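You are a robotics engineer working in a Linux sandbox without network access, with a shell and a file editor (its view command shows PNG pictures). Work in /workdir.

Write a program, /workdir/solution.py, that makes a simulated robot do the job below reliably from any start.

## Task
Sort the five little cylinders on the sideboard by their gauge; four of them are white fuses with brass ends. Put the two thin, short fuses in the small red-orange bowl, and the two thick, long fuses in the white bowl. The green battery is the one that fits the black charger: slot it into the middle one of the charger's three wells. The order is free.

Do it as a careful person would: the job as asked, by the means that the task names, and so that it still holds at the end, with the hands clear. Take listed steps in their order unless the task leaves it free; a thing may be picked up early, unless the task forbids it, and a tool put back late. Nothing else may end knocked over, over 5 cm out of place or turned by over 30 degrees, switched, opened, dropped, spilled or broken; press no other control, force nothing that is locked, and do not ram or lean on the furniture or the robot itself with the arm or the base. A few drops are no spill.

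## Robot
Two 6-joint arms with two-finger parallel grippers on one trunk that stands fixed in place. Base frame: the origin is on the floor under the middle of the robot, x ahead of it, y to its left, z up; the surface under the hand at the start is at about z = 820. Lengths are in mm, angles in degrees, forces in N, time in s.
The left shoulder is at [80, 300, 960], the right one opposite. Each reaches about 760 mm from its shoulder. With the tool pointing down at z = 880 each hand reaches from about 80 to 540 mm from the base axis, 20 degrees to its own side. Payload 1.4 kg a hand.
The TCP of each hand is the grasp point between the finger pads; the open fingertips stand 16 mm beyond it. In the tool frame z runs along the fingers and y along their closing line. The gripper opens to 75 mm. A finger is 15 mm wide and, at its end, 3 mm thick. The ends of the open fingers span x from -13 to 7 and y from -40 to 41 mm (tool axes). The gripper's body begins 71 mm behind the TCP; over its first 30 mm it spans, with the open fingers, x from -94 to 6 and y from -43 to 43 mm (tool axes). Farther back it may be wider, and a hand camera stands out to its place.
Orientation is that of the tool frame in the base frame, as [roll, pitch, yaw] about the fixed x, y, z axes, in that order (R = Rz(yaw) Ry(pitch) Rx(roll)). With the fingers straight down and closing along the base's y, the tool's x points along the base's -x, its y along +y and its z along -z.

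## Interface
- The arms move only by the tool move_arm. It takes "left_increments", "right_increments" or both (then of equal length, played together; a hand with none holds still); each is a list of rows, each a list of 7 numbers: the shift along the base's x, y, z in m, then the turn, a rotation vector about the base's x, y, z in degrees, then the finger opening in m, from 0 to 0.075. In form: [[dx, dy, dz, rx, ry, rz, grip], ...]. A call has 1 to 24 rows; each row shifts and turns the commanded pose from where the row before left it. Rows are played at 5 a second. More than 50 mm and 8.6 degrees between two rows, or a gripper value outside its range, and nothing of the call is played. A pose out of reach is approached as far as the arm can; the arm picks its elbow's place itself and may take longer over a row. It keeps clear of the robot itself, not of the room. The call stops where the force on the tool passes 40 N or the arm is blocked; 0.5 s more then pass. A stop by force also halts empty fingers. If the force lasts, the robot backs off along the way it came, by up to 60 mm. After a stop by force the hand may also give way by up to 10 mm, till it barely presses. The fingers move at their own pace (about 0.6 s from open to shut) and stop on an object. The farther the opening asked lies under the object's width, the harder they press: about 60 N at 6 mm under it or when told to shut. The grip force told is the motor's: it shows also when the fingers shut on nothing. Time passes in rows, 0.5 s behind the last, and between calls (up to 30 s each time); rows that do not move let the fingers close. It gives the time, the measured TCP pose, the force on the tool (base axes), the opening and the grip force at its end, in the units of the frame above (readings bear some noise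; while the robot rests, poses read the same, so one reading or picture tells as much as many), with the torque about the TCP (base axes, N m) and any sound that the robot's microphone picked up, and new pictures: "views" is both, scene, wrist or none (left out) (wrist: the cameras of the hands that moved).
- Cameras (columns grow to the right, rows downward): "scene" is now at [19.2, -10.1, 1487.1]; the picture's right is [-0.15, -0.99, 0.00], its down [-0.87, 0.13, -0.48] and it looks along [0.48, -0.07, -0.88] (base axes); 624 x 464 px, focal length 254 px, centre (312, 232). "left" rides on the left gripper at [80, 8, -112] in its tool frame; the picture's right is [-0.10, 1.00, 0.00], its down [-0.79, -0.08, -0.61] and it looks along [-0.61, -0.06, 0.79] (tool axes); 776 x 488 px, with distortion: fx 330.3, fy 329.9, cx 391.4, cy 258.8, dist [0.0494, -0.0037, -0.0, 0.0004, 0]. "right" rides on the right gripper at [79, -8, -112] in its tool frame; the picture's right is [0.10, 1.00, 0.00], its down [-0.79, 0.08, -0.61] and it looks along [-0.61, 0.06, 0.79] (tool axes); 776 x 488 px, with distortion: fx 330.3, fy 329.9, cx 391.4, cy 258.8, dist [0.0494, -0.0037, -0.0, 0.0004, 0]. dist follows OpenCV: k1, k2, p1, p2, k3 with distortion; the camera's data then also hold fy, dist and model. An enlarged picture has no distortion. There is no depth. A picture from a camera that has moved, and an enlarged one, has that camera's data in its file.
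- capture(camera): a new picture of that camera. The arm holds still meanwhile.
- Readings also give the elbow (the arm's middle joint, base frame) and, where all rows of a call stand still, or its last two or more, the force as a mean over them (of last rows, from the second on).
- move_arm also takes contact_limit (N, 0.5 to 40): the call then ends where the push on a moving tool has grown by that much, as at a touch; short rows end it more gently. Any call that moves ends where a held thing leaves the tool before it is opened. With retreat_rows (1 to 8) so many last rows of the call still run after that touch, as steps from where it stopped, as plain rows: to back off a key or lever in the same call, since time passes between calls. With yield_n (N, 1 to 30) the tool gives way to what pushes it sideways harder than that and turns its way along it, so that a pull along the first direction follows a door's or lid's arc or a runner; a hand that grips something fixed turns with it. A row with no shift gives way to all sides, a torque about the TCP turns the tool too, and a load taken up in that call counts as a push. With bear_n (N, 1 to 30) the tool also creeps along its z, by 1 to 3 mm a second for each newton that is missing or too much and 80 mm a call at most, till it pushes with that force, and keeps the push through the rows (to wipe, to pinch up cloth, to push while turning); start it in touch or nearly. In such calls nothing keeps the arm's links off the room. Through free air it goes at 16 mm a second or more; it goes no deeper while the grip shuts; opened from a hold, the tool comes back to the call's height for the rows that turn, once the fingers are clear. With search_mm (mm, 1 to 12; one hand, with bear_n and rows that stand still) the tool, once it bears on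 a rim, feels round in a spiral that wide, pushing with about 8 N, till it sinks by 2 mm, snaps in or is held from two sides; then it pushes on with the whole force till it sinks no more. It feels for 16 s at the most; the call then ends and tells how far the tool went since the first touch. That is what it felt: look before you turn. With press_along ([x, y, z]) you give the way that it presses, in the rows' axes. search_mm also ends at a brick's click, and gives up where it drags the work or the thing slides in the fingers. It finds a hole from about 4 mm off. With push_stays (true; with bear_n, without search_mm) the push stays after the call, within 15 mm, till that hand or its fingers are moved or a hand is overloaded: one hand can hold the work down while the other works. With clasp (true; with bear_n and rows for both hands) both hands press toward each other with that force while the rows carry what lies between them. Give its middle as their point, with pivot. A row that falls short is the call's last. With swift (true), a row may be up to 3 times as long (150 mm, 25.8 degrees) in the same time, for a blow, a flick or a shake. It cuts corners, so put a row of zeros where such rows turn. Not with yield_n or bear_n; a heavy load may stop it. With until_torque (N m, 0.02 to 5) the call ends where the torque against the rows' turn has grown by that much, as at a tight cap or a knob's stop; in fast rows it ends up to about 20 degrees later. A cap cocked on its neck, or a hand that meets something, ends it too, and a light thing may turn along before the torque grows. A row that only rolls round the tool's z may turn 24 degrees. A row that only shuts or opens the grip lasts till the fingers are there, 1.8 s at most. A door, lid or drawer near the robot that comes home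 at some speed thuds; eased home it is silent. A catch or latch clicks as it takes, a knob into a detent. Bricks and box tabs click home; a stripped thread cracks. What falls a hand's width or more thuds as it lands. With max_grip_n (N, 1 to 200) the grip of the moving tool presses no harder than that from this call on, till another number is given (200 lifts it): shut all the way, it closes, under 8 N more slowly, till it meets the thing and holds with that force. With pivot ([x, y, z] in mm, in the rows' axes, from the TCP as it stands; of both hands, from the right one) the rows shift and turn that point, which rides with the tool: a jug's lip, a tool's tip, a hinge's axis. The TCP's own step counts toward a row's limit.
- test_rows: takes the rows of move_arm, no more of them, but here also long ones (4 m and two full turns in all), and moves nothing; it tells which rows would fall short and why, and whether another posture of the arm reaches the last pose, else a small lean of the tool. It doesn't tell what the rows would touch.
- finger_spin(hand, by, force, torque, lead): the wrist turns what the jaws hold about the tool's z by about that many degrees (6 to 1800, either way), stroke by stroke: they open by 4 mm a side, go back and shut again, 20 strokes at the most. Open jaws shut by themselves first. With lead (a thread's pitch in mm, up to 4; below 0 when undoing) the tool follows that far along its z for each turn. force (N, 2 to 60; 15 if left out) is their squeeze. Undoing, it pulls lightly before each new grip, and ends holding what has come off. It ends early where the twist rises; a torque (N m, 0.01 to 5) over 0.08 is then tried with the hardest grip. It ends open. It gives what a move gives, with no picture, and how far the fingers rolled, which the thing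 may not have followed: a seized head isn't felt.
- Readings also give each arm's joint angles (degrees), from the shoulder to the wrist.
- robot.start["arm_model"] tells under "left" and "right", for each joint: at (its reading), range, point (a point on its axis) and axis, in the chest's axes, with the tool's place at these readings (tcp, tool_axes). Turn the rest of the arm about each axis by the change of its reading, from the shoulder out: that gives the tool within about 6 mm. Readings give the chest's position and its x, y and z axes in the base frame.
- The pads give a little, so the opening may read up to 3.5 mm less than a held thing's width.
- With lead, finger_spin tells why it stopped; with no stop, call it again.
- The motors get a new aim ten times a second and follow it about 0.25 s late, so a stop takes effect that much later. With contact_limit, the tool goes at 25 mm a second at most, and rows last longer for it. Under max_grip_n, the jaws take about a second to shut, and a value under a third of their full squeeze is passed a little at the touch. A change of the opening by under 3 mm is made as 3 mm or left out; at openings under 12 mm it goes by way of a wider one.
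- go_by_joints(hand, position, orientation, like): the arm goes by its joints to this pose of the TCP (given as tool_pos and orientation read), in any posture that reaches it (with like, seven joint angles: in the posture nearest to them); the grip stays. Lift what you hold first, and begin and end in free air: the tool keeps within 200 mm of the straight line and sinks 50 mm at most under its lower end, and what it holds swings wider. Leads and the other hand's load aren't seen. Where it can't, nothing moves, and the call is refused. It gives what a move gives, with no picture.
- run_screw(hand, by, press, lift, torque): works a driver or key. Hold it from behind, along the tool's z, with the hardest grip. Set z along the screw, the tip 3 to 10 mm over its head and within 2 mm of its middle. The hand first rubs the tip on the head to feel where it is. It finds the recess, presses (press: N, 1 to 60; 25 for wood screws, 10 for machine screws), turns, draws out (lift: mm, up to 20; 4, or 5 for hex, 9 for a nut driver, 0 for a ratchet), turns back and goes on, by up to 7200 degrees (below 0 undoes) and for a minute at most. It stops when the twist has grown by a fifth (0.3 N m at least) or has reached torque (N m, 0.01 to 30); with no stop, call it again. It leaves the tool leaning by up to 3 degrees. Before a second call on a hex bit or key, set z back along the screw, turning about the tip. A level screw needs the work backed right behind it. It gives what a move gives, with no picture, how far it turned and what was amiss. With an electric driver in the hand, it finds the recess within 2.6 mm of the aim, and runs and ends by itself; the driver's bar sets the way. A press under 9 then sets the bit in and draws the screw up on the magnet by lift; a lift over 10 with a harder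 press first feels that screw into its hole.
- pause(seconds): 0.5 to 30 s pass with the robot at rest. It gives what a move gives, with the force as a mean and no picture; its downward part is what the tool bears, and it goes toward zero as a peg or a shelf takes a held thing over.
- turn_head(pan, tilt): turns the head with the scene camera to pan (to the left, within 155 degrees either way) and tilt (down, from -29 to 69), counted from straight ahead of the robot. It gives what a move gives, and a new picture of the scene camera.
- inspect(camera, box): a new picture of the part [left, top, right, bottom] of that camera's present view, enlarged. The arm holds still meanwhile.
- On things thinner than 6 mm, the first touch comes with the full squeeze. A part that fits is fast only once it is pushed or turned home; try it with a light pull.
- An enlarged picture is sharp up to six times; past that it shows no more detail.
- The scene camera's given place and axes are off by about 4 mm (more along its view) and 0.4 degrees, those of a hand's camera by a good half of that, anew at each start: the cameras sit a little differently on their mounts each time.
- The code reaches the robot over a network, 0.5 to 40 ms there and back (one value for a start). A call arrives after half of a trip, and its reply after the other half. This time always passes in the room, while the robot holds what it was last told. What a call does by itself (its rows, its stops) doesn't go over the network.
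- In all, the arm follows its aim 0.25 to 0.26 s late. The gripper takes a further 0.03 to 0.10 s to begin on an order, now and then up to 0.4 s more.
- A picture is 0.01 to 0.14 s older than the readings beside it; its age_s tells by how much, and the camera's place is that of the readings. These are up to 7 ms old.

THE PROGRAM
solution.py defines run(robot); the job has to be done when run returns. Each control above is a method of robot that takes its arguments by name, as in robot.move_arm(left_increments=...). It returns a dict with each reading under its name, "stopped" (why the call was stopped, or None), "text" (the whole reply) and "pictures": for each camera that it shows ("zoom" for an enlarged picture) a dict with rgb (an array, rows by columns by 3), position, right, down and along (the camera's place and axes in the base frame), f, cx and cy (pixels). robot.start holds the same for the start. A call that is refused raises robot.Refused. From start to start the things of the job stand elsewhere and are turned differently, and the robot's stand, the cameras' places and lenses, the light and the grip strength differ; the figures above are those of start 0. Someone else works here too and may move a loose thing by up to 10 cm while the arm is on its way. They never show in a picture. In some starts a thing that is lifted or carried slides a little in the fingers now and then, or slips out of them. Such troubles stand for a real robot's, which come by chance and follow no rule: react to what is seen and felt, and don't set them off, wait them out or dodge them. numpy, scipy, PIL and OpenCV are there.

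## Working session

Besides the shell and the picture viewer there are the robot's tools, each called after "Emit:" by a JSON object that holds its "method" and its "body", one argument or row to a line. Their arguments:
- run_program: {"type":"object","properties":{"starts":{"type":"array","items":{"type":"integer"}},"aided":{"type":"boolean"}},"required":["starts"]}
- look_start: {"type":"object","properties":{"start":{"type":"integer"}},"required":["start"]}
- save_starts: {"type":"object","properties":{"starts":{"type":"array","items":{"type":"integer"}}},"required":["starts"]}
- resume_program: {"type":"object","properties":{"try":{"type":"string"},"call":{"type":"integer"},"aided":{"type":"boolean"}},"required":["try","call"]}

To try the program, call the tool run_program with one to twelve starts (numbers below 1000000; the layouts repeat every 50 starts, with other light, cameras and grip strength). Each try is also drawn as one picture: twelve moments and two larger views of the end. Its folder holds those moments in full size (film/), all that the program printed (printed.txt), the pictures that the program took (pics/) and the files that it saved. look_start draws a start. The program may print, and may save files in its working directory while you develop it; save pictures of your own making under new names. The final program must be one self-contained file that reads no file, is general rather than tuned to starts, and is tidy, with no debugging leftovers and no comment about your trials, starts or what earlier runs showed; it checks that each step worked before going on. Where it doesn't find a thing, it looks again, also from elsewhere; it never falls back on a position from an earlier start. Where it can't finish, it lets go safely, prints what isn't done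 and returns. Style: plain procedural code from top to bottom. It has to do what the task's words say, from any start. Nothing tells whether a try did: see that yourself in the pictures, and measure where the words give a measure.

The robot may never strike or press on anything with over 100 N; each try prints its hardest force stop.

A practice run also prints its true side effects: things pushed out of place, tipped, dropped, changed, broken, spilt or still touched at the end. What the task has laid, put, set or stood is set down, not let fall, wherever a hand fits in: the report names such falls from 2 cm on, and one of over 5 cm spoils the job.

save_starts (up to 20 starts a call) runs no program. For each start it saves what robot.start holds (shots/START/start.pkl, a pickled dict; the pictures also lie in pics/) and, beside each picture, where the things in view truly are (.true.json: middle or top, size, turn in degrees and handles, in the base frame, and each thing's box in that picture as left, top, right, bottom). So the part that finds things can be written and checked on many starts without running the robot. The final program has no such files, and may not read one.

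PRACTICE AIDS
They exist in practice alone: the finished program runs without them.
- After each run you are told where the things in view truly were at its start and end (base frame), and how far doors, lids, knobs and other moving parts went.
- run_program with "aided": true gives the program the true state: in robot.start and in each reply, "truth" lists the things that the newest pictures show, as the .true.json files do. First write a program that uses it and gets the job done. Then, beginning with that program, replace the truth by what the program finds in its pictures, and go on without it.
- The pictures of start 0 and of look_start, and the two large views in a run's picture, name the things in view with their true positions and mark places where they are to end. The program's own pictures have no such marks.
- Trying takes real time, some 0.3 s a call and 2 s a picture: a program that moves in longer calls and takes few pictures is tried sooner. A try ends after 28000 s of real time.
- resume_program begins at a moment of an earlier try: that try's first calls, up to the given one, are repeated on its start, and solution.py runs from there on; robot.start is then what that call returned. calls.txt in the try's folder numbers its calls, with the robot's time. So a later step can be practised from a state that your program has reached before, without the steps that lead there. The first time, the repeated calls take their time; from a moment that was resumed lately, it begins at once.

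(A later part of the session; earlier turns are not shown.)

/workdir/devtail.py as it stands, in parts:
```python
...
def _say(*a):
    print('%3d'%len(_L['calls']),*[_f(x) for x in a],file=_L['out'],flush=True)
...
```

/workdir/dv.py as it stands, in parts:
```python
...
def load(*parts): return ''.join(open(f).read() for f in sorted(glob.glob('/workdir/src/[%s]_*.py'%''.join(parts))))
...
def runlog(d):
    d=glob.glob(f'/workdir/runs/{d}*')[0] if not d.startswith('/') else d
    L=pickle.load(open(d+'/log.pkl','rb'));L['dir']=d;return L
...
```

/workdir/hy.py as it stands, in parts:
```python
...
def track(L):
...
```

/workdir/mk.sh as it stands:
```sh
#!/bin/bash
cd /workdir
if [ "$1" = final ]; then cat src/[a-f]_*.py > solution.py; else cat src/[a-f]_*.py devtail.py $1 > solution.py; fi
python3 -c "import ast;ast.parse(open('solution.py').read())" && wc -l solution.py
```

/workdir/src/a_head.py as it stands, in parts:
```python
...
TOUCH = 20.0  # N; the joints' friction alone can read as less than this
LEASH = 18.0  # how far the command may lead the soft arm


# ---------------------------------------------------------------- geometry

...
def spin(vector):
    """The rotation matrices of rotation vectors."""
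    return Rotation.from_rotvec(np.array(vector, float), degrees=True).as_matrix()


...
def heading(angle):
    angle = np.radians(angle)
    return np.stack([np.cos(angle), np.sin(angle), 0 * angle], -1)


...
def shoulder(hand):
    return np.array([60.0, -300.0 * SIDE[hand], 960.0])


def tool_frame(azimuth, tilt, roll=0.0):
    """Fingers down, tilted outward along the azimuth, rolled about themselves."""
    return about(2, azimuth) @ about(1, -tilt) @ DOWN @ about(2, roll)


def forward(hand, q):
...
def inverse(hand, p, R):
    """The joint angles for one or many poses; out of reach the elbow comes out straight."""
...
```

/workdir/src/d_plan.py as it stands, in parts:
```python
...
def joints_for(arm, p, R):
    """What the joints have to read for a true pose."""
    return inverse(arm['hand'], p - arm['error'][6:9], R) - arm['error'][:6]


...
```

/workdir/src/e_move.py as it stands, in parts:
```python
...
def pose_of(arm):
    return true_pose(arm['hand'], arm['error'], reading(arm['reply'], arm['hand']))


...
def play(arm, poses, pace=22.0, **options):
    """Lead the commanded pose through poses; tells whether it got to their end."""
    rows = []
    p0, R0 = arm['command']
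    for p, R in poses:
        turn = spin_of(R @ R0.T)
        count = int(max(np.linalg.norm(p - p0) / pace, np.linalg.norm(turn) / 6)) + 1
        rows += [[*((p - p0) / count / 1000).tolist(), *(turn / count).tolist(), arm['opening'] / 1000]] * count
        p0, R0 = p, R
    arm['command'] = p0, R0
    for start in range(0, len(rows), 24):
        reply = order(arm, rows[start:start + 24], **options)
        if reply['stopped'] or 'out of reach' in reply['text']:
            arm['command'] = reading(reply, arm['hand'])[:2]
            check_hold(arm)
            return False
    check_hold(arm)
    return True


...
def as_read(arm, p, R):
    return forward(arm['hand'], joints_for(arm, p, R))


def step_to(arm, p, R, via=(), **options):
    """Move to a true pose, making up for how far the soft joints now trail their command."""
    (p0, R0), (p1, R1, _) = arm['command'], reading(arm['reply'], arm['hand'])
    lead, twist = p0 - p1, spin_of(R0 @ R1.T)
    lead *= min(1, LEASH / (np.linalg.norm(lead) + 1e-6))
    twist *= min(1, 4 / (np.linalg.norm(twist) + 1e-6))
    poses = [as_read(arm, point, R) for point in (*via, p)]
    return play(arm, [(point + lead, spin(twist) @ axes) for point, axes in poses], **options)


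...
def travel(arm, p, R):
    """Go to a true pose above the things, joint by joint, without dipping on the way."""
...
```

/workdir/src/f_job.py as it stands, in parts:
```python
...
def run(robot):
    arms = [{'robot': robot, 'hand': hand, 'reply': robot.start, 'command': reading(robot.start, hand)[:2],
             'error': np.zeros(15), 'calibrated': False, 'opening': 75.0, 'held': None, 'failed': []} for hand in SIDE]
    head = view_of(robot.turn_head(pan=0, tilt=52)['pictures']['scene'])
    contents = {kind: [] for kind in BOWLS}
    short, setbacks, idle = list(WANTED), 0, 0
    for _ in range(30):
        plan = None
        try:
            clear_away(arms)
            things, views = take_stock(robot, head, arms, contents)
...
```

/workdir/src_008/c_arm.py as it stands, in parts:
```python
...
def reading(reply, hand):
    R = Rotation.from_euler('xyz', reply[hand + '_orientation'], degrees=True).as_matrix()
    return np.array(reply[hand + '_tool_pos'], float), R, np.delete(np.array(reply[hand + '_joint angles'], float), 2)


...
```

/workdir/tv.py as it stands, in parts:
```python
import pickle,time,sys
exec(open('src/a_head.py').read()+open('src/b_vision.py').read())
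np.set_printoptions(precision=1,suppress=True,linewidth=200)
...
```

```bash
cd /workdir && python3 hy.py 011_start4 512 545 | cut -c1-200; awk '$1>=510 && $1<=545' runs/011_start4/out.txt | cut -c1-220
```

```text
512 r 2     q [10. 33. 63. 71. 88. -1.] dq [-0.  0. -0. -0. -0. -0.] dqc [0. 0. 0. 0. 0. 0.] lead [ 0.1  0.9 -0.6  0.3 -0.1 -0. ] [ 1.   1.3 -3.8]
513 r 18     q [-32. -16. 112.  73.  86. -12.] dq [-42.7 -49.2  48.9   1.2  -1.5 -11.1] dqc [-42.5 -50.3  49.8   0.7  -1.8 -10.6] lead [ 0.3 -0.2  0.3 -0.2 -0.4  0.6] [ 1.   2.4 -0.6]
517 l 24     q [ 22.  29.  67.  57. 102.  33.] dq [ 52.4  47.2 -48.2 -12.   16.5  42.9] dqc [ 53.2  47.5 -47.5 -13.3  17.1  43.7] lead [-0.   0.1  0.4 -0.8  0.1  0.2] [ 1.6 -0.5 -2.4]
518 l 21     q [ 46.  51.  44.  51. 110.  53.] dq [ 24.4  22.2 -22.5  -6.1   7.9  20. ] dqc [ 24.6  22.  -21.5  -6.6   8.   20.1] lead [ 0.2 -0.1  1.4 -1.3  0.3  0.3] [-0.5 -1.1 -5.2]
519 l 2     q [ 46.  51.  44.  51. 110.  53.] dq [ 0.  0. -0.  0.  0.  0.] dqc [0. 0. 0. 0. 0. 0.] lead [ 0.2 -0.1  1.5 -1.3  0.3  0.3] [-0.5 -1.1 -5.3]
520 l 4     q [ 45.  58.  32.  56. 110.  53.] dq [ -0.9   7.1 -12.4   4.5  -0.1  -0.5] dqc [ -1.4   7.3 -13.6   5.8  -0.7  -1.3] lead [-0.3  0.1  0.3  0.  -0.3 -0.5] [ 0.7  2.3 -2.5]
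521 l 4 C   q [ 45.  67.  26.  54. 110.  52.] dq [-0.6  8.7 -6.1 -2.  -0.2 -1.1] dqc [-0.5  7.3 -2.5 -4.4  0.1 -1. ] lead [-0.1 -1.3  3.8 -2.4  0.  -0.4] [-0.   2.  -5.6]
522 l 2     q [ 45.  67.  27.  53. 110.  52.] dq [ 0.   0.   0.9 -0.3 -0.   0. ] dqc [0. 0. 0. 0. 0. 0.] lead [-0.1 -1.4  2.9 -2.1  0.  -0.4] [ 1.2  0.9 -0.1]
523 l 1     q [ 44.  67.  29.  51. 110.  52.] dq [-0.2  0.   2.3 -1.9  0.1 -0.2] dqc [-0.3 -1.3  2.9 -2.6  0.1 -0.3] lead [-0.2 -2.7  3.5 -2.7  0.  -0.5] [ 3.5  0.4 11.6]
524 l 1     q [ 44.  66.  31.  48. 110.  51.] dq [-0.1 -0.9  2.4 -3.2  0.1 -0.1] dqc [-0.1 -0.2  1.  -2.2 -0.  -0.1] lead [-0.3 -2.   2.1 -1.7 -0.1 -0.5] [ 3.3  0.8 10.9]
525 l 1 C   q [ 44.  65.  29.  48. 110.  52.] dq [-0.2 -0.6 -2.4  0.1 -0.2  0. ] dqc [-0.1  2.5 -4.3  2.1 -0.1 -0. ] lead [-0.2  1.1  0.2  0.3 -0.1 -0.6] [ -1.    3.8 -13.9]
526 l 1     q [ 44.  66.  28.  53. 110.  51.] dq [ 0.   0.7 -1.3  4.7  0.  -0.4] dqc [ 0.2 -1.2  1.2  3.3  0.1  0. ] lead [-0.  -0.8  2.8 -1.2  0.  -0.2] [-2.   2.7 -6.2]
527 l 1     q [ 44.  67.  27.  52. 110.  51.] dq [ 0.1  0.8 -0.1 -0.8  0.1  0.1] dqc [ 0.1 -0.4  1.1 -1.6  0.   0.4] lead [-0.  -2.   4.  -1.9 -0.   0.1] [-1.7  2.1 -0.3]
528 l 1     q [ 44.  67.  28.  52. 110.  51.] dq [-0.  -0.3  0.5 -0.   0.   0.3] dqc [-0.   0.5 -0.6 -0.5 -0.1  0.3] lead [-0.  -1.3  2.9 -2.4 -0.1  0.1] [ 1.5 -1.3  0.5]
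529 l 1     q [ 44.  67.  26.  51. 110.  51.] dq [-0.1  0.3 -2.  -1.5 -0.1 -0. ] dqc [-0.   0.7 -1.  -0.7 -0.1 -0. ] lead [ 0.  -0.9  3.8 -1.6 -0.   0.1] [ -3.6   2.5 -11.4]
530 l 1     q [ 44.  67.  29.  53. 110.  51.] dq [0.2 0.2 2.8 2.  0.1 0. ] dqc [ 0.1 -0.6  0.4  2.5  0.1  0.1] lead [-0.  -1.7  1.4 -1.1 -0.   0.1] [ 1.9 -1.3 11.7]
531 l 1 C   q [ 44.  69.  24.  49. 110.  52.] dq [-0.1  1.7 -4.3 -3.5 -0.1  0.1] dqc [-0.2  2.7 -1.3 -4.2 -0.  -0.1] lead [-0.1 -0.8  4.4 -1.9  0.  -0. ] [ -3.3   4.5 -16.5]
532 l 3 C   q [ 44.  71.  27.  50. 110.  51.] dq [-0.   2.   2.2  0.5  0.1 -0.2] dqc [-0.   2.   2.8 -1.5  0.1 -0.1] lead [-0.1 -0.8  5.  -3.9 -0.1 -0. ] [ -0.2   1.6 -16.2]
533 l 1 C   q [ 44.  70.  29.  48. 110.  51.] dq [ 0.1 -1.2  2.4 -1.2  0.2 -0.2] dqc [-0.  -0.8  2.2 -2.8 -0.1 -0. ] lead [-0.2 -0.4  4.9 -5.5 -0.4  0.2] [  4.   -2.4 -15.5]
534 l 1 C   q [ 44.  69.  32.  47. 110.  51.] dq [ 0.  -1.3  2.7 -1.5  0.1 -0. ] dqc [-0.1  0.1  0.4 -1.9 -0.3  0.2] lead [-0.3  0.9  2.5 -5.9 -0.7  0.5] [  9.2  -7.4 -14.1]
535 l 1 C B q [ 44.  69.  31.  42. 110.  51.] dq [-0.   0.7 -0.2 -4.7 -0.2  0.3] dqc [-0.1 -0.1  0.1 -1.4 -0.3  0.3] lead [-0.3  0.2  2.8 -2.6 -0.8  0.5] [  0.5   1.  -14.7]
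536 l 8     q [ 44.  61.  27.  56. 110.  51.] dq [ 0.1 -7.8 -4.5 13.6  0.  -0. ] dqc [ 0.2 -7.8 -6.1 13.9  0.1  0.1] lead [ 0.1  0.  -1.6  0.3  0.1  0.2] [ 1.3 -2.5  8.8]
537 l 24     q [ 18.  34.  58.  61. 102.  30.] dq [-26.3 -27.6  31.    4.7  -8.1 -21.2] dqc [-26.5 -28.1  31.3   4.8  -8.5 -21.5] lead [-0.1 -0.5 -1.3  0.4 -0.3 -0.2] [ 1.6 -0.6 10.9]
538 l 23     q [-30. -18. 115.  69.  87.  -9.] dq [-48.3 -51.6  56.9   8.2 -14.9 -39.4] dqc [-48.6 -51.6  57.3   8.8 -15.5 -39.5] lead [-0.4 -0.5 -0.9  1.1 -1.  -0.2] [-0.6 -1.8  5.5]
542 r 24     q [17. 53. 34. 81. 90. 13.] dq [ 49.3  69.1 -78.1   8.4   3.6  24.6] dqc [ 49.4  69.9 -78.9   8.5   4.1  24.8] lead [ 0.4  0.8 -0.7 -0.1  0.   0.6] [ 1.   4.3 -3.3]
543 r 4     q [21. 58. 29. 81. 91. 15.] dq [ 4.5  5.  -5.3  0.2  0.6  2.3] dqc [ 4.3  6.2 -7.2  0.9  0.4  2.2] lead [ 0.3  2.  -2.6  0.7 -0.2  0.4] [ 2.2  4.3 -5.8]
544 r 2     q [21. 58. 29. 81. 90. 15.] dq [-0.  -0.   0.1 -0.  -0.1 -0. ] dqc [0. 0. 0. 0. 0. 0.] lead [ 0.3  2.1 -2.6  0.7 -0.1  0.4] [ 2.2  4.2 -5.9]
545 r 1     q [21. 58. 30. 80. 90. 15.] dq [-0.1  0.   0.7 -0.6 -0.2 -0.8] dqc [-0.   0.7 -1.4  0.6 -0.2 -1.2] lead [ 0.4  2.8 -4.7  2.  -0.2 -0. ] [ 2.3  4.7 -2.8]
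512  find_again <red [522.7 -205.7 818.1] [0.00 0.00 1.00] 0.94> d [-0.35 -2.0 -0.45]
512  tubes_in (<thin [7.3 -1.5 16.8] [-0.97 -0.24 -0.01] 0.64>)
516  survey (<battery [594.0 22.5 857.0] [0.00 0.00 1.00] 1.86> <thick [522.1 -101.9 830.3] [-0.99 -0.15 0.00] 0.97> <red [519.7 -200.0 820.0] [0.00 -0.00 1.00] 0.93> <white [412.8 294.5 820.0] [-0.00 -0.00 1.00] 0.91> <
516  choose {hand=left thing=<thick [522.1 -101.9 830.3] [-0.99 -0.15 0.00] 0.97> p=[517.3 -100.5 842.1] opening=42.50 cost=5.25 pitch=35.00 held=<thick [3.2 0.00 12.4] [0.82 -0.00 -0.57] > put_cost=3.27 relay=None}
519  find_again <thick [524.0 -104.5 829.9] [-0.99 -0.15 0.00] 0.93> d [2.0 -2.6 -0.40]
521  sink (38) [0.81 0.27 41.1] [0.04 0.29 -0.05] lead [3.8 1.7 -5.7] F [2.4 -3.7 2.4]
522  find_again <thick [534.4 -107.4 830.0] [-0.99 -0.15 0.00] 0.80> d [10.3 -2.9 0.12]
524  centre_over [-4.3 3.5 25.1] [-0.18 -0.30 0.04]
525  sink (22) [2.5 -1.5 45.9] [-2.3 -2.3 0.14] lead [2.9 3.5 -14.0] F [-10.3 10.1 -1.3]
530  centre_over [-12.7 10.2 21.2] [1.9 2.0 -0.11]
531  sink (8) [5.8 -6.4 35.2] [-2.4 -2.3 0.09] lead [0.57 4.2 -16.6] F [-12.7 12.6 -0.70]
532  sink (0) [-3.1 2.9 0.16] [1.0 0.97 0.01] lead [3.6 1.3 -16.3] F [5.8 -7.6 6.8]
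533  sink (0) [-4.3 4.1 -0.14] [1.3 0.86 -0.14] lead [7.9 -2.7 -15.6] F [5.1 -6.9 7.0]
534  sink (0) [-5.3 5.2 -0.85] [1.4 0.77 -0.14] lead [13.1 -7.7 -14.2] F [-0.20 -1.3 7.5]
535   STOP stopped in row 1 (left hand): the force on the tool passed its limit at 40 N (the readings are from after the stop); the commanded pose is now the measured one ()
535  sink (0) [7.2 -7.6 1.6] [-1.9 -2.1 0.02] lead [0.00 0.00 0.00] F [-4.7 4.1 0.10]
535 !! TROUBLE in pick the fingers do not get down to the thick fuse
541  survey (<battery [594.0 22.5 857.0] [0.00 0.00 1.00] 1.86> <thick [522.7 -102.2 830.3] [-0.99 -0.12 0.00] 0.96> <red [519.7 -200.0 820.0] [0.00 -0.00 1.00] 0.93> <white [412.8 294.5 820.0] [-0.00 -0.00 1.00] 0.92> <
541  choose {hand=right thing=<thick [522.7 -102.2 830.3] [-0.99 -0.12 0.00] 0.96> p=[521.8 -102.3 838.0] opening=42.50 cost=6.82 pitch=10.00 held=<thick [0.37 -0.00 7.8] [0.98 -0.00 -0.17] > relay=([406.0 -2.0 820.0] -1
544  find_again <thick [526.4 -101.2 829.9] [-0.99 -0.14 0.00] 0.85> d [3.6 1.1 -0.41]
```

```bash
cd /workdir && cp -r src src_011 && python3 - <<'EOF'
import re
p='src/a_head.py';s=open(p).read()
s=s.replace("LEASH = 18.0  # how far the command may lead the soft arm\n","LEASH = 18.0  # how far the command may lead the soft arm\nSTICK = np.array([0.14, 0.62, 0.37, 0.35, 0.23, 0.18])  # how far a joint's command gets ahead before it moves\nGAIN = 4\n")
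open(p,'w').write(s)
p='src/e_move.py';s=open(p).read()
s=s.replace("""        p0, R0 = p, R
    arm['command'] = p0, R0
""","""        change = inverse(arm['hand'], p, R) - inverse(arm['hand'], p0, R0)
        arm['strain'] = np.clip(arm['strain'] + change, -STICK, STICK)
        p0, R0 = p, R
    arm['command'] = p0, R0
""")
s=s.replace("""    poses = [as_read(arm, point, R) for point in (*via, p)]
    return play(arm, [(point + lead, spin(twist) @ axes) for point, axes in poses], **options)
""","""    poses, before, strain = [], inverse(arm['hand'], p1, R1), arm['strain']
    for q in joints_for(arm, np.array([*via, p]), R):
        before, strain = q, np.clip(strain + GAIN * (q - before), -STICK, STICK)
        point, axes = forward(arm['hand'], q + strain - arm['strain'])
        poses.append((point + lead, spin(twist) @ axes))
    return play(arm, poses, **options)
""")
open(p,'w').write(s)
p='src/f_job.py';s=open(p).read()
s=s.replace("'error': np.zeros(15), 'calibrated': False,","'strain': np.zeros(6), 'error': np.zeros(15), 'calibrated': False,")
open(p,'w').write(s)
EOF
cat > exp6.py <<'EOF'

def experiment(robot):
    global STICK,GAIN
    base=STICK/0.83
    hand='right'
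    arm={'robot': robot, 'hand': hand, 'reply': robot.start, 'command': reading(robot.start, hand)[:2],'strain':np.zeros(6),
             'error': np.zeros(15), 'calibrated': False, 'opening': 75.0, 'held': None, 'failed': []}
    res=[]
    for span,tilt in ((470,20),(680,45),(715,45)):
        R=tool_frame(10.,tilt);p0=shoulder(hand)+span*heading(10.);p0[2]=1000 if span<600 else 960
        travel(arm,p0,R)
        _say('posture',inverse(hand,p0,R))
        for k,g in ((0,0),(0.6,4),(0.83,2),(0.83,6),(1.0,4)):
            STICK=base*k;GAIN=g
            rng=np.random.default_rng(1)
            E=[]
            for i in range(10):
                p=p0+rng.uniform(-1,1,3)*[4,4,8]
                e=[]
                for j in range(3):
                    step_to(arm,p,R);e.append(pose_of(arm)[0]-p)
                E.append(e)
            E=np.array(E);res.append((span,k,g,E))
            print(span,inverse(hand,p0,R)[2].round(),k,g,'xy',np.sqrt((E[...,:2]**2).sum(-1).mean(0)).round(1),'z',np.sqrt((E[...,2]**2).mean(0)).round(1),'zmin',E[...,2].min().round(1))
EOF
python3 - <<'EOF'
import sys;sys.path.insert(0,'/workdir')
from dv import *
for span,tilt in ((470,20),(680,45),(715,45),(660,45),(690,45)):
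    R=tool_frame(10.,tilt);p0=shoulder('right')+span*heading(10.);p0[2]=1000 if span<600 else 960
    print(span,inverse('right',p0,R))
print(joints_for({'hand':'right','error':np.zeros(15)},np.array([p0,p0+1]),R))
EOF
```

```text
470 [10.  39.9 45.7 74.4 90.   0. ]
680 [10.  68.9 13.8 52.3 90.   0. ]
715 [10.  70.1 13.8 51.1 90.   0. ]
660 [10.  68.1 13.8 53.1 90.   0. ]
690 [10.  69.3 13.8 52.  90.   0. ]
[[10.  69.3 13.8 52.  90.   0. ]
 [10.1 69.2 13.8 52.  90.1  0.1]]
```

```bash
cd /workdir && python3 - <<'EOF'
s=open('exp6.py').read()
s=s.replace("for span,tilt in ((470,20),(680,45),(715,45)):","for span,tilt in ((90,30),(48,45),(36,45)):")
s=s.replace("p0=shoulder(hand)+span*heading(10.);p0[2]=1000 if span<600 else 960","P=shoulder(hand)+np.outer(np.arange(300,750),heading(10.));P[:,2]=945;p0=P[np.argmin(np.abs(inverse(hand,P,R)[:,2]-span))]")
s=s.replace("R=tool_frame(10.,tilt)","R=tool_frame(10.,tilt)")
open('exp6.py','w').write(s)
EOF
./mk.sh exp6.py; sed -n 1,3p start0/pics/000_scene.true.json 2>/dev/null | cut -c1-300
```

```text
1609 solution.py
```

Emit:
{"method": "run_program", "body": {
  "starts": [0,1],
  "aided": true
}}

```text
start 0: the program ran to its end; ended at 342 s after 454 calls; force stops 0; side effects: none; picture: runs/012_start0/film.png
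truly, at the start (base frame, mm): 30 A cartridge fuse middle [430.0, -138.0, 827.0], turned 7.0 degrees; salsa bowl middle [451.0, -296.0, 842.0], turned -140.0 degrees; 30 A cartridge fuse middle [478.0, -65.0, 827.0], turned -3.0 degrees; 60 A cartridge fuse middle [515.0, -171.0, 830.0], turned -75.0 degrees; soup bowl middle [473.0, 263.0, 852.0], turned 18.0 degrees; 60 A cartridge fuse middle [492.0, 106.0, 830.0], turned -92.0 degrees; rechargeable battery middle [535.0, -95.0, 845.0], turned -120.0 degrees; charger well 2 top [650.0, 20.0, 832.0], turned -90.0 degrees; key card middle [490.0, 530.0, 821.0], turned 102.0 degrees; games drawer middle [546.0, -90.0, 713.0], slid to 0.0 (shut 0.0, open 312.0); router middle [730.0, -280.0, 905.0], turned -90.0 degrees; sideboard top drawer middle [537.0, 417.0, 652.0], slid to 0.0 (shut 0.0, open 312.0); charger switch middle [612.0, 0.0, 863.0], slid to 0.0 (shut 0.0, open 14.0); safe door middle [520.0, -640.0, 942.0], turned to 0.0 degrees (shut 0.0, open 100.0); mosquito vaporiser middle [680.0, 240.0, 835.0], turned -90.0 degrees; bedding drawer middle [545.0, -607.0, 713.0], slid to 0.0 (shut 0.0, open 312.0)
truly, at the end (base frame, mm): 30 A cartridge fuse middle [430.0, -138.0, 827.0], turned 7.0 degrees; salsa bowl middle [451.0, -296.0, 842.0], turned -140.0 degrees; 30 A cartridge fuse middle [478.0, -65.0, 827.0], turned -3.0 degrees; 60 A cartridge fuse middle [515.0, -171.0, 830.0], turned -75.0 degrees; soup bowl middle [473.0, 263.0, 852.0], turned 18.0 degrees; 60 A cartridge fuse middle [492.0, 106.0, 830.0], turned -92.0 degrees; rechargeable battery middle [535.0, -95.0, 845.0], turned -120.0 degrees; charger well 2 top [650.0, 20.0, 832.0], turned -90.0 degrees; router middle [730.0, -280.0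, 905.0], turned -90.0 degrees; router switch middle [727.0, -330.0, 869.0], slid to 14.0 (shut 0.0, open 14.0); router cord middle [805.0, -131.0, 869.0]; router plug middle [837.0, -120.0, 1000.0], turned -90.0 degrees; charger switch middle [612.0, 0.0, 863.0], slid to 0.0 (shut 0.0, open 14.0); battery charger middle [640.0, 20.0, 838.0], turned -90.0 degrees; battery charger cord middle [788.0, 42.0, 864.0]; games drawer middle [546.0, -90.0, 713.0], slid to 0.0 (shut 0.0, open 312.0)
truly, parts that move: games drawer slides from 0 (shut) to 312 (open) mm: 0 at the start, 0 to 0 on the way, 0 at the end; sideboard top drawer slides from 0 (shut) to 312 (open) mm: 0 at the start, 0 to 0 on the way, 0 at the end; charger switch slides from 0 (shut) to 14 (open) mm: 0 at the start, 0 to 0 on the way, 0 at the end; safe door turns from 0 (shut) to 100 (open) degrees: 0 at the start, 0 to 0 on the way, 0 at the end; bedding drawer slides from 0 (shut) to 312 (open) mm: 0 at the start, 0 to 0 on the way, 0 at the end; torch switch slides from 0 (shut) to 14 (open) mm: 0 at the start, 0 to 0 on the way, 0 at the end; router switch slides from 0 (shut) to 14 (open) mm: 14 at the start, 14 to 14 on the way, 14 at the end
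90 90.0 0 0 xy [1.8 1.4 1. ] z [4.9 3.  2.1] zmin -9.3
90 90.0 0.6 4 xy [1.6 1.2 1.1] z [2.1 1.3 1.3] zmin -3.5
90 90.0 0.83 2 xy [1.5 1.3 1. ] z [1.7 1.4 1.3] zmin -3.3
90 90.0 0.83 6 xy [1.6 1.7 1.6] z [1.6 1.8 1.5] zmin -2.7
90 90.0 1.0 4 xy [1.9 2.1 1.5] z [1.7 1.7 1.4] zmin -4.2
48 48.0 0 0 xy [1.9 1.2 1. ] z [6.2 3.9 3.2] zmin -9.5
48 48.0 0.6 4 xy [1.7 2.1 1.8] z [3.3 2.5 5.6] zmin -6.0
48 48.0 0.83 2 xy [2.2 1.4 1.6] z [5.4 4.1 4.3] zmin -10.4
48 48.0 0.83 6 xy [2.7 2.3 2.2] z [6.3 4.7 4.5] zmin -10.0
48 48.0 1.0 4 xy [1.6 1.4 1.5] z [6.5 3.2 6.1] zmin -11.1
36 36.0 0 0 xy [2.  1.2 1.2] z [9.5 3.3 5.1] zmin -13.4
36 36.0 0.6 4 xy [2.1 1.2 1.4] z [7.5 5.2 6.6] zmin -12.5
36 36.0 0.83 2 xy [1.7 1.4 1.3] z [6.9 7.6 6.2] zmin -12.9
36 36.0 0.83 6 xy [1.5 2.1 1.6] z [7.4 6.4 6.2] zmin -8.5
36 36.0 1.0 4 xy [2.3 2.  1.9] z [8.3 8.1 8.3] zmin -18.6

start 1: the program ran to its end; ended at 358 s after 454 calls; force stops 0; side effects: none; picture: runs/012_start1/film.png
truly, at the start (base frame, mm): 30 A cartridge fuse middle [520.0, -57.0, 827.0], turned 31.0 degrees; salsa bowl middle [547.0, -332.0, 842.0], turned -30.0 degrees; 30 A cartridge fuse middle [469.0, 91.0, 827.0], turned -157.0 degrees; 60 A cartridge fuse middle [632.0, -139.0, 830.0], turned -175.0 degrees; soup bowl middle [549.0, 256.0, 852.0], turned 24.0 degrees; 60 A cartridge fuse middle [608.0, 118.0, 830.0], turned 157.0 degrees; rechargeable battery middle [580.0, -66.0, 845.0], turned 171.0 degrees; charger well 2 top [700.0, -30.0, 832.0], turned -90.0 degrees; key card middle [540.0, 480.0, 821.0], turned 102.0 degrees; vaporiser switch middle [674.0, 190.0, 832.0], slid to -0.0 (shut 0.0, open 8.0); games drawer middle [596.0, -140.0, 713.0], slid to 0.0 (shut 0.0, open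 312.0); sideboard top drawer middle [587.0, 367.0, 652.0], slid to 0.0 (shut 0.0, open 312.0); mosquito vaporiser middle [730.0, 190.0, 835.0], turned -90.0 degrees; charger switch middle [662.0, -50.0, 863.0], slid to 0.0 (shut 0.0, open 14.0); router middle [780.0, -330.0, 905.0], turned -90.0 degrees; dynamo torch middle [747.0, 431.0, 840.0], turned -100.0 degrees
truly, at the end (base frame, mm): 30 A cartridge fuse middle [520.0, -57.0, 827.0], turned 31.0 degrees; salsa bowl middle [547.0, -332.0, 842.0], turned -30.0 degrees; 30 A cartridge fuse middle [469.0, 91.0, 827.0], turned -157.0 degrees; 60 A cartridge fuse middle [632.0, -139.0, 830.0], turned -175.0 degrees; soup bowl middle [549.0, 256.0, 852.0], turned 24.0 degrees; 60 A cartridge fuse middle [608.0, 118.0, 830.0], turned 157.0 degrees; rechargeable battery middle [580.0, -66.0, 845.0], turned 171.0 degrees; charger well 2 top [700.0, -30.0, 832.0], turned -90.0 degrees; charger switch middle [662.0, -50.0, 863.0], slid to 0.0 (shut 0.0, open 14.0); router middle [780.0, -330.0, 905.0], turned -90.0 degrees; router cord middle [855.0, -181.0, 869.0]; battery charger middle [690.0, -30.0, 838.0], turned -90.0 degrees; router plug middle [887.0, -170.0, 1000.0], turned -90.0 degrees; router switch middle [777.0, -380.0, 869.0], slid to 14.0 (shut 0.0, open 14.0); key card middle [540.0, 480.0, 821.0], turned 102.0 degrees; games drawer middle [596.0, -140.0, 713.0], slid to 0.0 (shut 0.0, open 312.0)
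truly, parts that move: vaporiser switch slides from 0 (shut) to 8 (open) mm: -0 at the start, -0 to -0 on the way, -0 at the end; games drawer slides from 0 (shut) to 312 (open) mm: 0 at the start, 0 to 0 on the way, 0 at the end; sideboard top drawer slides from 0 (shut) to 312 (open) mm: 0 at the start, 0 to 0 on the way, 0 at the end; charger switch slides from 0 (shut) to 14 (open) mm: 0 at the start, 0 to 0 on the way, 0 at the end; router switch slides from 0 (shut) to 14 (open) mm: 14 at the start, 14 to 14 on the way, 14 at the end
90 90.0 0 0 xy [2.3 1.1 0.8] z [4.3 1.9 1.7] zmin -8.1
90 90.0 0.6 4 xy [2.2 1.3 1.2] z [2.7 1.8 1.1] zmin -3.8
90 90.0 0.83 2 xy [1.6 1.2 1.5] z [2.4 1.8 1.7] zmin -3.6
90 90.0 0.83 6 xy [1.8 1.3 1.2] z [1.5 1.1 0.7] zmin -3.8
90 90.0 1.0 4 xy [2.  1.3 1.4] z [1.6 1.8 1.6] zmin -2.9
48 48.0 0 0 xy [2.6 1.5 1.2] z [6.7 4.6 2.5] zmin -13.2
48 48.0 0.6 4 xy [2.4 1.7 2.2] z [7.5 3.3 3.6] zmin -6.4
48 48.0 0.83 2 xy [2.2 1.3 1.3] z [5.4 2.3 3.4] zmin -10.4
48 48.0 0.83 6 xy [2.4 1.5 1.5] z [6.4 2.8 2.5] zmin -10.8
48 48.0 1.0 4 xy [2.2 1.3 1.5] z [6.2 3.5 2.2] zmin -8.6
36 36.0 0 0 xy [2.5 1.3 1.2] z [7.9 5.3 6.1] zmin -12.8
36 36.0 0.6 4 xy [2.2 1.1 1.4] z [7.5 4.8 5.8] zmin -13.0
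36 36.0 0.83 2 xy [2.6 2.  2.5] z [ 8.1  9.1 10.6] zmin -17.0
36 36.0 0.83 6 xy [2.  1.9 2.4] z [6.3 7.1 9.2] zmin -14.0
36 36.0 1.0 4 xy [2.9 2.3 2.5] z [7.4 6.4 6.8] zmin -13.8
```

```bash
cd /workdir && python3 - <<'EOF'
from hy import *
L=runlog('012_start0')
for e in track(L):
    if 153<=e['n']<=183 or 304<=e['n']<=334: print(e['n'],e['rows'],'q',e['q'][1:4].round(0),'dqc',(e['qc']-e['qc0'])[1:4],'dq',(e['q']-e['q0'])[1:4],'lead',(e['qc']-e['q'])[1:4],'qr-q',(e['qr']-e['q'])[1:4],e['p']-e['rp'],e['F'])
EOF
```

```text
Traceback (most recent call last):
  File "<stdin>", line 3, in <module>
  File "/workdir/hy.py", line 11, in track
    p,R=cmd[h];q0=inverse(h,p,R)
        ~~~^^^
KeyError: 'right'
```

```bash
cd /workdir && python3 - <<'EOF'
from hy import *
L=runlog('012_start0')
st=pickle.load(open('shots/0/start.pkl','rb'))
L['calls'].insert(0,('turn_head',{},st))
for e in track(L):
    if 154<=e['n']<=184 or 305<=e['n']<=335: print(e['n'],e['rows'],'q',e['q'][1:4].round(0),'dqc',(e['qc']-e['qc0'])[1:4],'dq',(e['q']-e['q0'])[1:4],'lead',(e['qc']-e['q'])[1:4],'qr-q',(e['qr']-e['q'])[1:4],e['p']-e['rp'],e['F'])
print(L['calls'][200][2]['text'])
EOF
```

```text
154 11 q [50. 49. 36.] dqc [ 30.9 -41.   -5.3] dq [ 30.  -40.2  -5.1] lead [ 1.  -1.1  0.2] qr-q [ 0.1 -0.1  0.1] [ 1.8  3.6 -3.2] [-12.1  -2.4  -2.8]
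155 1 q [51. 48. 36.] dqc [ 0.4  0.4 -0.5] dq [ 0.9 -0.8 -0.1] lead [ 0.5  0.1 -0.3] qr-q [ 0.  -0.2  0.1] [-0.2  3.1 -5. ] [-9.2 -1.9 -2. ]
156 1 q [51. 48. 35.] dqc [ 0.2  0.7 -0.9] dq [ 0.3  0.2 -0.6] lead [ 0.4  0.6 -0.5] qr-q [-0.2  0.3 -0.1] [-1.1  3.5 -7.2] [ 1.8 -1.   2.8]
157 1 q [51. 49. 35.] dqc [-0.1  0.5 -0.3] dq [-0.   1.2 -0.5] lead [ 0.3  0.  -0.2] qr-q [-0.1  0.2 -0.1] [ 0.2  2.2 -3.1] [7.9 0.9 2.6]
158 1 q [52. 46. 36.] dqc [ 1.  -3.6  2.2] dq [ 0.7 -3.5  1.8] lead [ 0.7 -0.1  0.1] qr-q [-0. -0.  0.] [-0.1 -1.5 -6.9] [8.3 1.5 2.5]
159 1 q [52. 46. 37.] dqc [ 0.4 -0.2  0.4] dq [0.1 0.2 0.2] lead [ 1.  -0.5  0.3] qr-q [-0.   0.1 -0.1] [ 0.2 -0.5 -7.8] [-10.1  -1.7  -2.2]
160 1 q [53. 46. 37.] dqc [ 0.3 -0.4  0.2] dq [ 0.3 -0.1  0.1] lead [ 1.  -0.8  0.4] qr-q [-0.1  0.3 -0.1] [ 0.5  0.8 -6. ] [-7.3 -0.6 -1.3]
161 1 q [53. 45. 37.] dqc [-0.3 -0.3  0.3] dq [ 0.1 -1.   0.8] lead [ 0.7 -0.  -0. ] qr-q [ 0. -0. -0.] [-0.1  0.3 -6.7] [5.8 1.4 1.6]
162 1 q [53. 46. 37.] dqc [-0.3  0.7 -0.4] dq [ 0.1  1.  -0.6] lead [ 0.3 -0.3  0.1] qr-q [ 0.1 -0.   0.1] [ 0.   2.  -1.3] [12.5  2.8  3.2]
163 1 q [53. 46. 37.] dqc [-0.4 -0.3  0.1] dq [ 0.1 -0.1  0.2] lead [-0.2 -0.5  0.1] qr-q [-0.1  0.1 -0.1] [0.9 2.2 5. ] [-1.5  0.1 -1. ]
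164 1 q [51. 49. 36.] dqc [-2.7  3.9 -1.9] dq [-1.6  2.7 -1.1] lead [-1.3  0.7 -0.7] qr-q [-0.1  0.1 -0. ] [0.1 2.7 9.9] [10.4  1.9  0.2]
165 1 q [50. 50. 35.] dqc [-1.   1.1 -0.8] dq [-1.2  1.2 -1. ] lead [-1.1  0.6 -0.5] qr-q [-0.1  0.1 -0.1] [-0.4  2.3  8. ] [10.1  2.   2. ]
166 1 q [50. 51. 35.] dqc [0.1 0.  0.1] dq [-0.4  0.9 -0.4] lead [-0.6 -0.3 -0. ] qr-q [-0.  -0.1  0.1] [0.7 2.2 7.9] [-0.6 -1.3 -1.8]
167 1 q [50. 49. 35.] dqc [ 1.3 -1.5  0.3] dq [ 0.1 -1.6  0.2] lead [ 0.6 -0.1  0. ] qr-q [-0.1  0.2 -0.1] [-0.1  1.4 -5.6] [-1.4 -0.5  0.8]
168 1 q [51. 49. 35.] dqc [ 1.3 -0.   0.1] dq [1.  0.  0.2] lead [ 0.9 -0.2 -0. ] qr-q [-0.1  0.2 -0.1] [-0.1  1.8 -8.1] [-12.7  -2.9  -2.9]
169 1 q [51. 49. 35.] dqc [ 0.2  0.  -0.1] dq [ 0.2  0.2 -0.1] lead [ 0.9 -0.3  0.1] qr-q [ 0.  0. -0.] [-0.1  2.3 -8. ] [-5.6 -1.3  0.1]
170 1 q [51. 49. 35.] dqc [ 0.1 -0.5  0.5] dq [-0. -0.  0.] lead [ 1.1 -0.8  0.5] qr-q [-0.   0.1 -0.1] [ 0.7 -0.6 -6.5] [ 1.3 -0.3  0.9]
171 1 q [51. 49. 35.] dqc [ 0.1 -0.6  0.4] dq [ 0.1 -0.1  0.2] lead [ 1.1 -1.3  0.7] qr-q [-0.1  0.2 -0.2] [ 1.4 -0.7 -4.5] [-8.  -0.5 -1.8]
172 1 q [51. 49. 35.] dqc [ 0.1 -0.5  0.2] dq [ 0.1 -0.6  0.2] lead [ 1.1 -1.2  0.7] qr-q [ 0.1 -0.2  0.1] [ 0.8  0.6 -4.9] [-10.3  -1.2  -2.6]
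173 1 q [51. 48. 37.] dqc [-0.6 -0.2  0.9] dq [ 0.2 -0.9  1.4] lead [ 0.3 -0.6  0.2] qr-q [-0.1  0.2 -0.1] [ 0.4  2.5 -0.3] [-7.1 -2.  -2.5]
174 1 q [51. 47. 37.] dqc [-0.7  0.6 -0.5] dq [-0.1 -0.4  0.4] lead [-0.3  0.5 -0.6] qr-q [-0.   0.2 -0. ] [0.3 2.8 1.7] [7.5 1.3 1. ]
175 1 q [51. 49. 36.] dqc [-0.7  1.  -0.9] dq [-0.3  1.5 -1.4] lead [-0.7  0.  -0.1] qr-q [-0.1  0.2 -0.1] [0.1 2.  7.3] [-0.9 -0.3 -2.2]
176 1 q [50. 47. 37.] dqc [ 0.2 -2.3  1.8] dq [-0.3 -1.9  1.5] lead [-0.2 -0.4  0.2] qr-q [-0.  -0.1  0.2] [0.2 1.5 4.1] [12.6  1.3  1.7]
177 1 q [50. 47. 38.] dqc [ 0.4 -0.3  0.3] dq [ 0.1 -0.3  0.5] lead [ 0.2 -0.4 -0.1] qr-q [-0.1  0.2 -0.1] [1.3 0.9 0.8] [-4.6 -1.7 -1.7]
178 1 q [50. 47. 37.] dqc [ 0.4 -0.  -0.3] dq [-0.   0.2 -0.6] lead [ 0.6 -0.6  0.2] qr-q [ 0.  -0.1  0.1] [ 0.8  0.9 -2.6] [5.3 0.6 2.3]
179 1 q [52. 45. 37.] dqc [ 2.5 -2.4  0.4] dq [ 1.8 -1.8 -0. ] lead [ 1.2 -1.2  0.7] qr-q [-0.1  0.1 -0. ] [ 0.6  1.2 -6.3] [-6.1 -1.7 -0.7]
180 1 q [53. 45. 37.] dqc [ 0.6 -0.5  0.4] dq [ 0.2 -0.1  0.1] lead [ 1.6 -1.7  1. ] qr-q [-0. -0.  0.] [ 0.7  1.6 -7.6] [-0.9 -0.4  1. ]
181 1 q [53. 45. 37.] dqc [ 0.4 -0.5  0.3] dq [ 0.2 -0.3  0.2] lead [ 1.7 -1.9  1.1] qr-q [-0.1  0.4 -0.2] [ 1.   2.2 -7.9] [-5.8 -1.  -1.7]
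182 1 q [53. 45. 38.] dqc [-2.2  2.5 -0.3] dq [-0.1  0.2  0.8] lead [-0.4  0.4 -0.1] qr-q [-0.1  0.1 -0. ] [-1.1  0.9  1.7] [-2.7 -0.4 -1.6]
183 1 q [51. 47. 37.] dqc [-2.  2. -1.] dq [-1.4  2.4 -0.8] lead [-1.   0.1 -0.3] qr-q [-0.1  0.2 -0.2] [ 1.2 -0.  10.8] [14.1  2.7  1.3]
184 1 q [51. 47. 38.] dqc [-0.6 -0.4 -0.2] dq [-0.6 -0.6  0.1] lead [-1.   0.2 -0.6] qr-q [-0.1  0.3 -0.1] [ 1.5  0.2 10.2] [9.3 2.6 1.8]
305 3 q [57. 35. 42.] dqc [  5.9 -12.    4.5] dq [  6.1 -12.2   4.3] lead [ 0.4  0.5 -0. ] qr-q [ 0.   0.1 -0. ] [-1.5  1.4 -7. ] [3.8 1.4 1.7]
306 1 q [58. 37. 41.] dqc [-0.4  2.3 -1.8] dq [ 0.4  1.8 -1. ] lead [-0.5  1.1 -0.9] qr-q [ 0.   0.2 -0.1] [-0.3  3.5  0.1] [-8.7 -2.4 -2.2]
307 1 q [58. 37. 40.] dqc [-0.1  0.2 -0.5] dq [-0.   0.2 -0.5] lead [-0.6  1.1 -0.9] qr-q [ 0.  -0.2  0.1] [-0.1  2.1  1.2] [ 0.1 -1.1 -0.1]
308 1 q [58. 38. 40.] dqc [-0.1  0.  -0. ] dq [ 0.2  0.2 -0.2] lead [-0.9  0.9 -0.7] qr-q [-0.1  0.2 -0.1] [-0.   1.   5.6] [7.6 1.1 1. ]
309 1 q [58. 33. 42.] dqc [ 1.5 -4.8  2.9] dq [-0.3 -4.4  2.2] lead [0.8 0.5 0. ] qr-q [-0.   0.1 -0.1] [ -1.   -2.5 -12.5] [-12.8  -1.4  -2.9]
310 1 q [60. 32. 43.] dqc [ 2.1 -1.   1. ] dq [ 2.6 -1.2  1.1] lead [ 0.3  0.7 -0. ] qr-q [ 0.  -0.1  0.1] [-1.6 -2.1 -7.9] [9.9 2.1 0.8]
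311 1 q [60. 32. 43.] dqc [-0.8  0.7 -0.3] dq [-0.   0.3  0. ] lead [-0.5  1.1 -0.3] qr-q [ 0.  -0.2  0.2] [-1.6 -0.2 -1.3] [ 1.8  0.3 -0.2]
312 1 q [60. 33. 44.] dqc [-1.   0.3 -0. ] dq [-0.1  0.3  0.4] lead [-1.4  1.1 -0.8] qr-q [-0.   0.2 -0.1] [0.1 1.  8.8] [5.9 1.1 0.2]
313 1 q [59. 33. 43.] dqc [-0.8 -0.1 -0.4] dq [-0.6  0.5 -0.4] lead [-1.5  0.5 -0.8] qr-q [ 0.  -0.1  0. ] [ 1.1  2.9 14.2] [-4.6 -1.2 -2.8]
314 1 q [59. 33. 43.] dqc [-0.2 -0.6  0. ] dq [-0.7 -0.4 -0.3] lead [-0.9  0.4 -0.5] qr-q [-0.1  0.2 -0.1] [0.3 3.2 8.4] [13.9  2.7  1.6]
315 1 q [56. 39. 40.] dqc [-2.8  6.3 -2.8] dq [-2.8  6.3 -2.7] lead [-0.9  0.3 -0.5] qr-q [-0.1  0.1  0. ] [0.5 3.2 8.8] [16.   3.3  2. ]
316 1 q [56. 38. 41.] dqc [-0.   0.  -0.1] dq [-0.1 -0.7  0.5] lead [-0.9  1.  -1.1] qr-q [-0.1  0.2 -0.1] [0.7 2.1 4.8] [-3.5 -0.7 -1.7]
317 1 q [56. 39. 40.] dqc [ 0.   0.7 -0.6] dq [-0.   1.1 -1. ] lead [-0.8  0.7 -0.6] qr-q [-0.2  0.4 -0.2] [-0.1  2.2  5.3] [1.1 0.  0.5]
318 1 q [56. 39. 39.] dqc [ 1.  -1.2  0.4] dq [-0.2 -0.2 -0.3] lead [ 0.4 -0.3  0.1] qr-q [-0.   0.1 -0. ] [ 0.2  1.7 -2.4] [-7.  -1.4 -1.7]
319 1 q [57. 38. 40.] dqc [ 1.3 -1.1  0.7] dq [ 1.  -1.5  0.9] lead [ 0.7  0.1 -0.1] qr-q [-0.2  0.4 -0.2] [-0.6  1.9 -7.5] [-12.6  -2.   -2.8]
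320 1 q [57. 38. 40.] dqc [ 0.3  0.4 -0.1] dq [ 0.1  0.7 -0.4] lead [ 0.8 -0.2  0.2] qr-q [-0.1  0.3 -0.1] [-0.6  1.1 -7.5] [2.4 0.6 1.8]
321 1 q [57. 39. 40.] dqc [ 0.3 -0.9  0.7] dq [-0.1  0.2 -0. ] lead [ 1.2 -1.3  0.9] qr-q [-0.1  0.3 -0.2] [ 0.4 -1.9 -5.7] [-8.  -1.1 -2.1]
322 1 q [57. 37. 41.] dqc [ 0.4 -1.2  0.8] dq [ 0.5 -1.4  1. ] lead [ 1.1 -1.2  0.8] qr-q [ 0.2 -0.4  0.2] [ 0.3 -0.4 -5.6] [-4.7 -1.5 -0.7]
323 1 q [58. 36. 42.] dqc [-0.1  0.2 -0.2] dq [ 0.6 -1.3  0.7] lead [ 0.4  0.4 -0.2] qr-q [-0.  -0.1  0.1] [-0.6  0.8 -6.4] [-9.5 -1.9 -1.7]
324 1 q [58. 37. 41.] dqc [-1.2  1.2 -0.1] dq [ 0.   1.3 -0.3] lead [-0.8  0.2 -0. ] qr-q [ 0.  -0.1  0. ] [-0.4  1.1  7. ] [-6.8 -1.1 -1.7]
325 1 q [57. 36. 42.] dqc [-1.1 -0.4  0.3] dq [-0.8 -0.8  0.7] lead [-1.1  0.7 -0.5] qr-q [-0.1  0.2 -0. ] [-0.  1.  8.] [14.8  2.5  2. ]
326 1 q [57. 37. 41.] dqc [-0.4  0.6 -0.5] dq [-0.4  0.7 -0.5] lead [-1.   0.6 -0.5] qr-q [-0. -0.  0.] [0.1 1.9 7.6] [4.5 0.8 0.9]
327 1 q [56. 34. 43.] dqc [ 1.  -2.6  1.6] dq [-0.2 -2.7  1.4] lead [ 0.2  0.7 -0.3] qr-q [-0.1  0.3 -0.2] [-1.1  2.  -5.9] [ 4.7 -0.1  1.9]
328 1 q [57. 34. 44.] dqc [ 1.2 -0.1  0.3] dq [ 1.  -0.4  0.6] lead [ 0.4  1.  -0.6] qr-q [-0.1  0.3 -0.1] [-0.8  1.8 -9.5] [-3.7 -0.5 -0.1]
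329 1 q [58. 36. 43.] dqc [ 0.2  0.3 -0.3] dq [ 0.2  1.7 -0.9] lead [ 0.4 -0.4 -0. ] qr-q [-0.1  0.1 -0.1] [ 0.8  1.7 -1.6] [ 4.8 -0.1  1.2]
330 1 q [60. 31. 44.] dqc [ 2.7 -5.   1.5] dq [ 2.  -4.2  1. ] lead [ 1.1 -1.2  0.4] qr-q [-0.1  0.1 -0. ] [ 0.9  2.  -5.3] [-14.   -2.9  -3.2]
331 1 q [61. 30. 44.] dqc [ 0.7 -0.8  0.4] dq [ 1.1 -1.7  0.8] lead [ 0.7 -0.2  0.1] qr-q [-0.   0.1 -0.1] [-0.3  1.7 -6.4] [-4.3 -1.2 -0.3]
332 1 q [61. 31. 44.] dqc [-0.5  1.1 -0.4] dq [ 0.5  0.9 -0.1] lead [-0.2 -0.1 -0.2] qr-q [-0.2  0.3 -0.2] [0.7 1.8 3.5] [-9.8 -2.1 -2.2]
333 1 q [59. 34. 44.] dqc [-3.9  4.3 -1.4] dq [-2.7  2.9 -0.6] lead [-1.5  1.3 -1. ] qr-q [-0.1  0.3 -0.2] [0.4 0.6 9.5] [14.2  3.   3.6]
334 1 q [57. 35. 43.] dqc [-1.2  1.3 -0.8] dq [-1.8  2.  -1. ] lead [-0.9  0.6 -0.8] qr-q [-0.2  0.3 -0.2] [1.2 0.2 7.7] [11.1  1.8  2.1]
335 1 q [57. 36. 42.] dqc [ 0.4 -0.5  0.1] dq [-0.2  0.5 -0.3] lead [-0.2 -0.4 -0.3] qr-q [-0.   0.1 -0. ] [ 2.1 -0.   5.8] [-3.  -0.6 -1.8]
t: 149.7
left_tool_pos: [306.0, 302.7, 885.3]
left_orientation: [179.6, 0.1, -179.9]
left_force: [0.6, 0.2, 0.2]
left_ft_torque: [0.01, 0.02, 0.02]
left_gripper_width: 75.0
left_finger_force: 0.1
left_joint angles: [-0.3, 7.9, 0.0, 118.2, 53.8, 90.4, -0.2]
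left_elbow: [116.0, 300.1, 1220.9]
right_tool_pos: [670.3, -198.1, 946.6]
right_orientation: [-180.0, 46.0, -170.3]
right_force: [6.4, 1.7, 1.9]
right_ft_torque: [-0.03, 0.1, -0.02]
right_gripper_width: 75.0
right_finger_force: 0.1
right_joint angles: [9.5, 50.9, 0.0, 48.5, 34.6, 89.9, -0.2]
right_elbow: [282.0, -263.1, 1126.0]
right joints allow a turn about the tool's z of: [120.0, -120.0]
chest position: [-0.1, 0.0, 960.1]
chest axes: [[1.0, 0.0, 0.0], [0.0, 1.0, 0.0], [0.0, 0.0, 1.0]]
head pan, tilt: [-8.7, 61.2]
```

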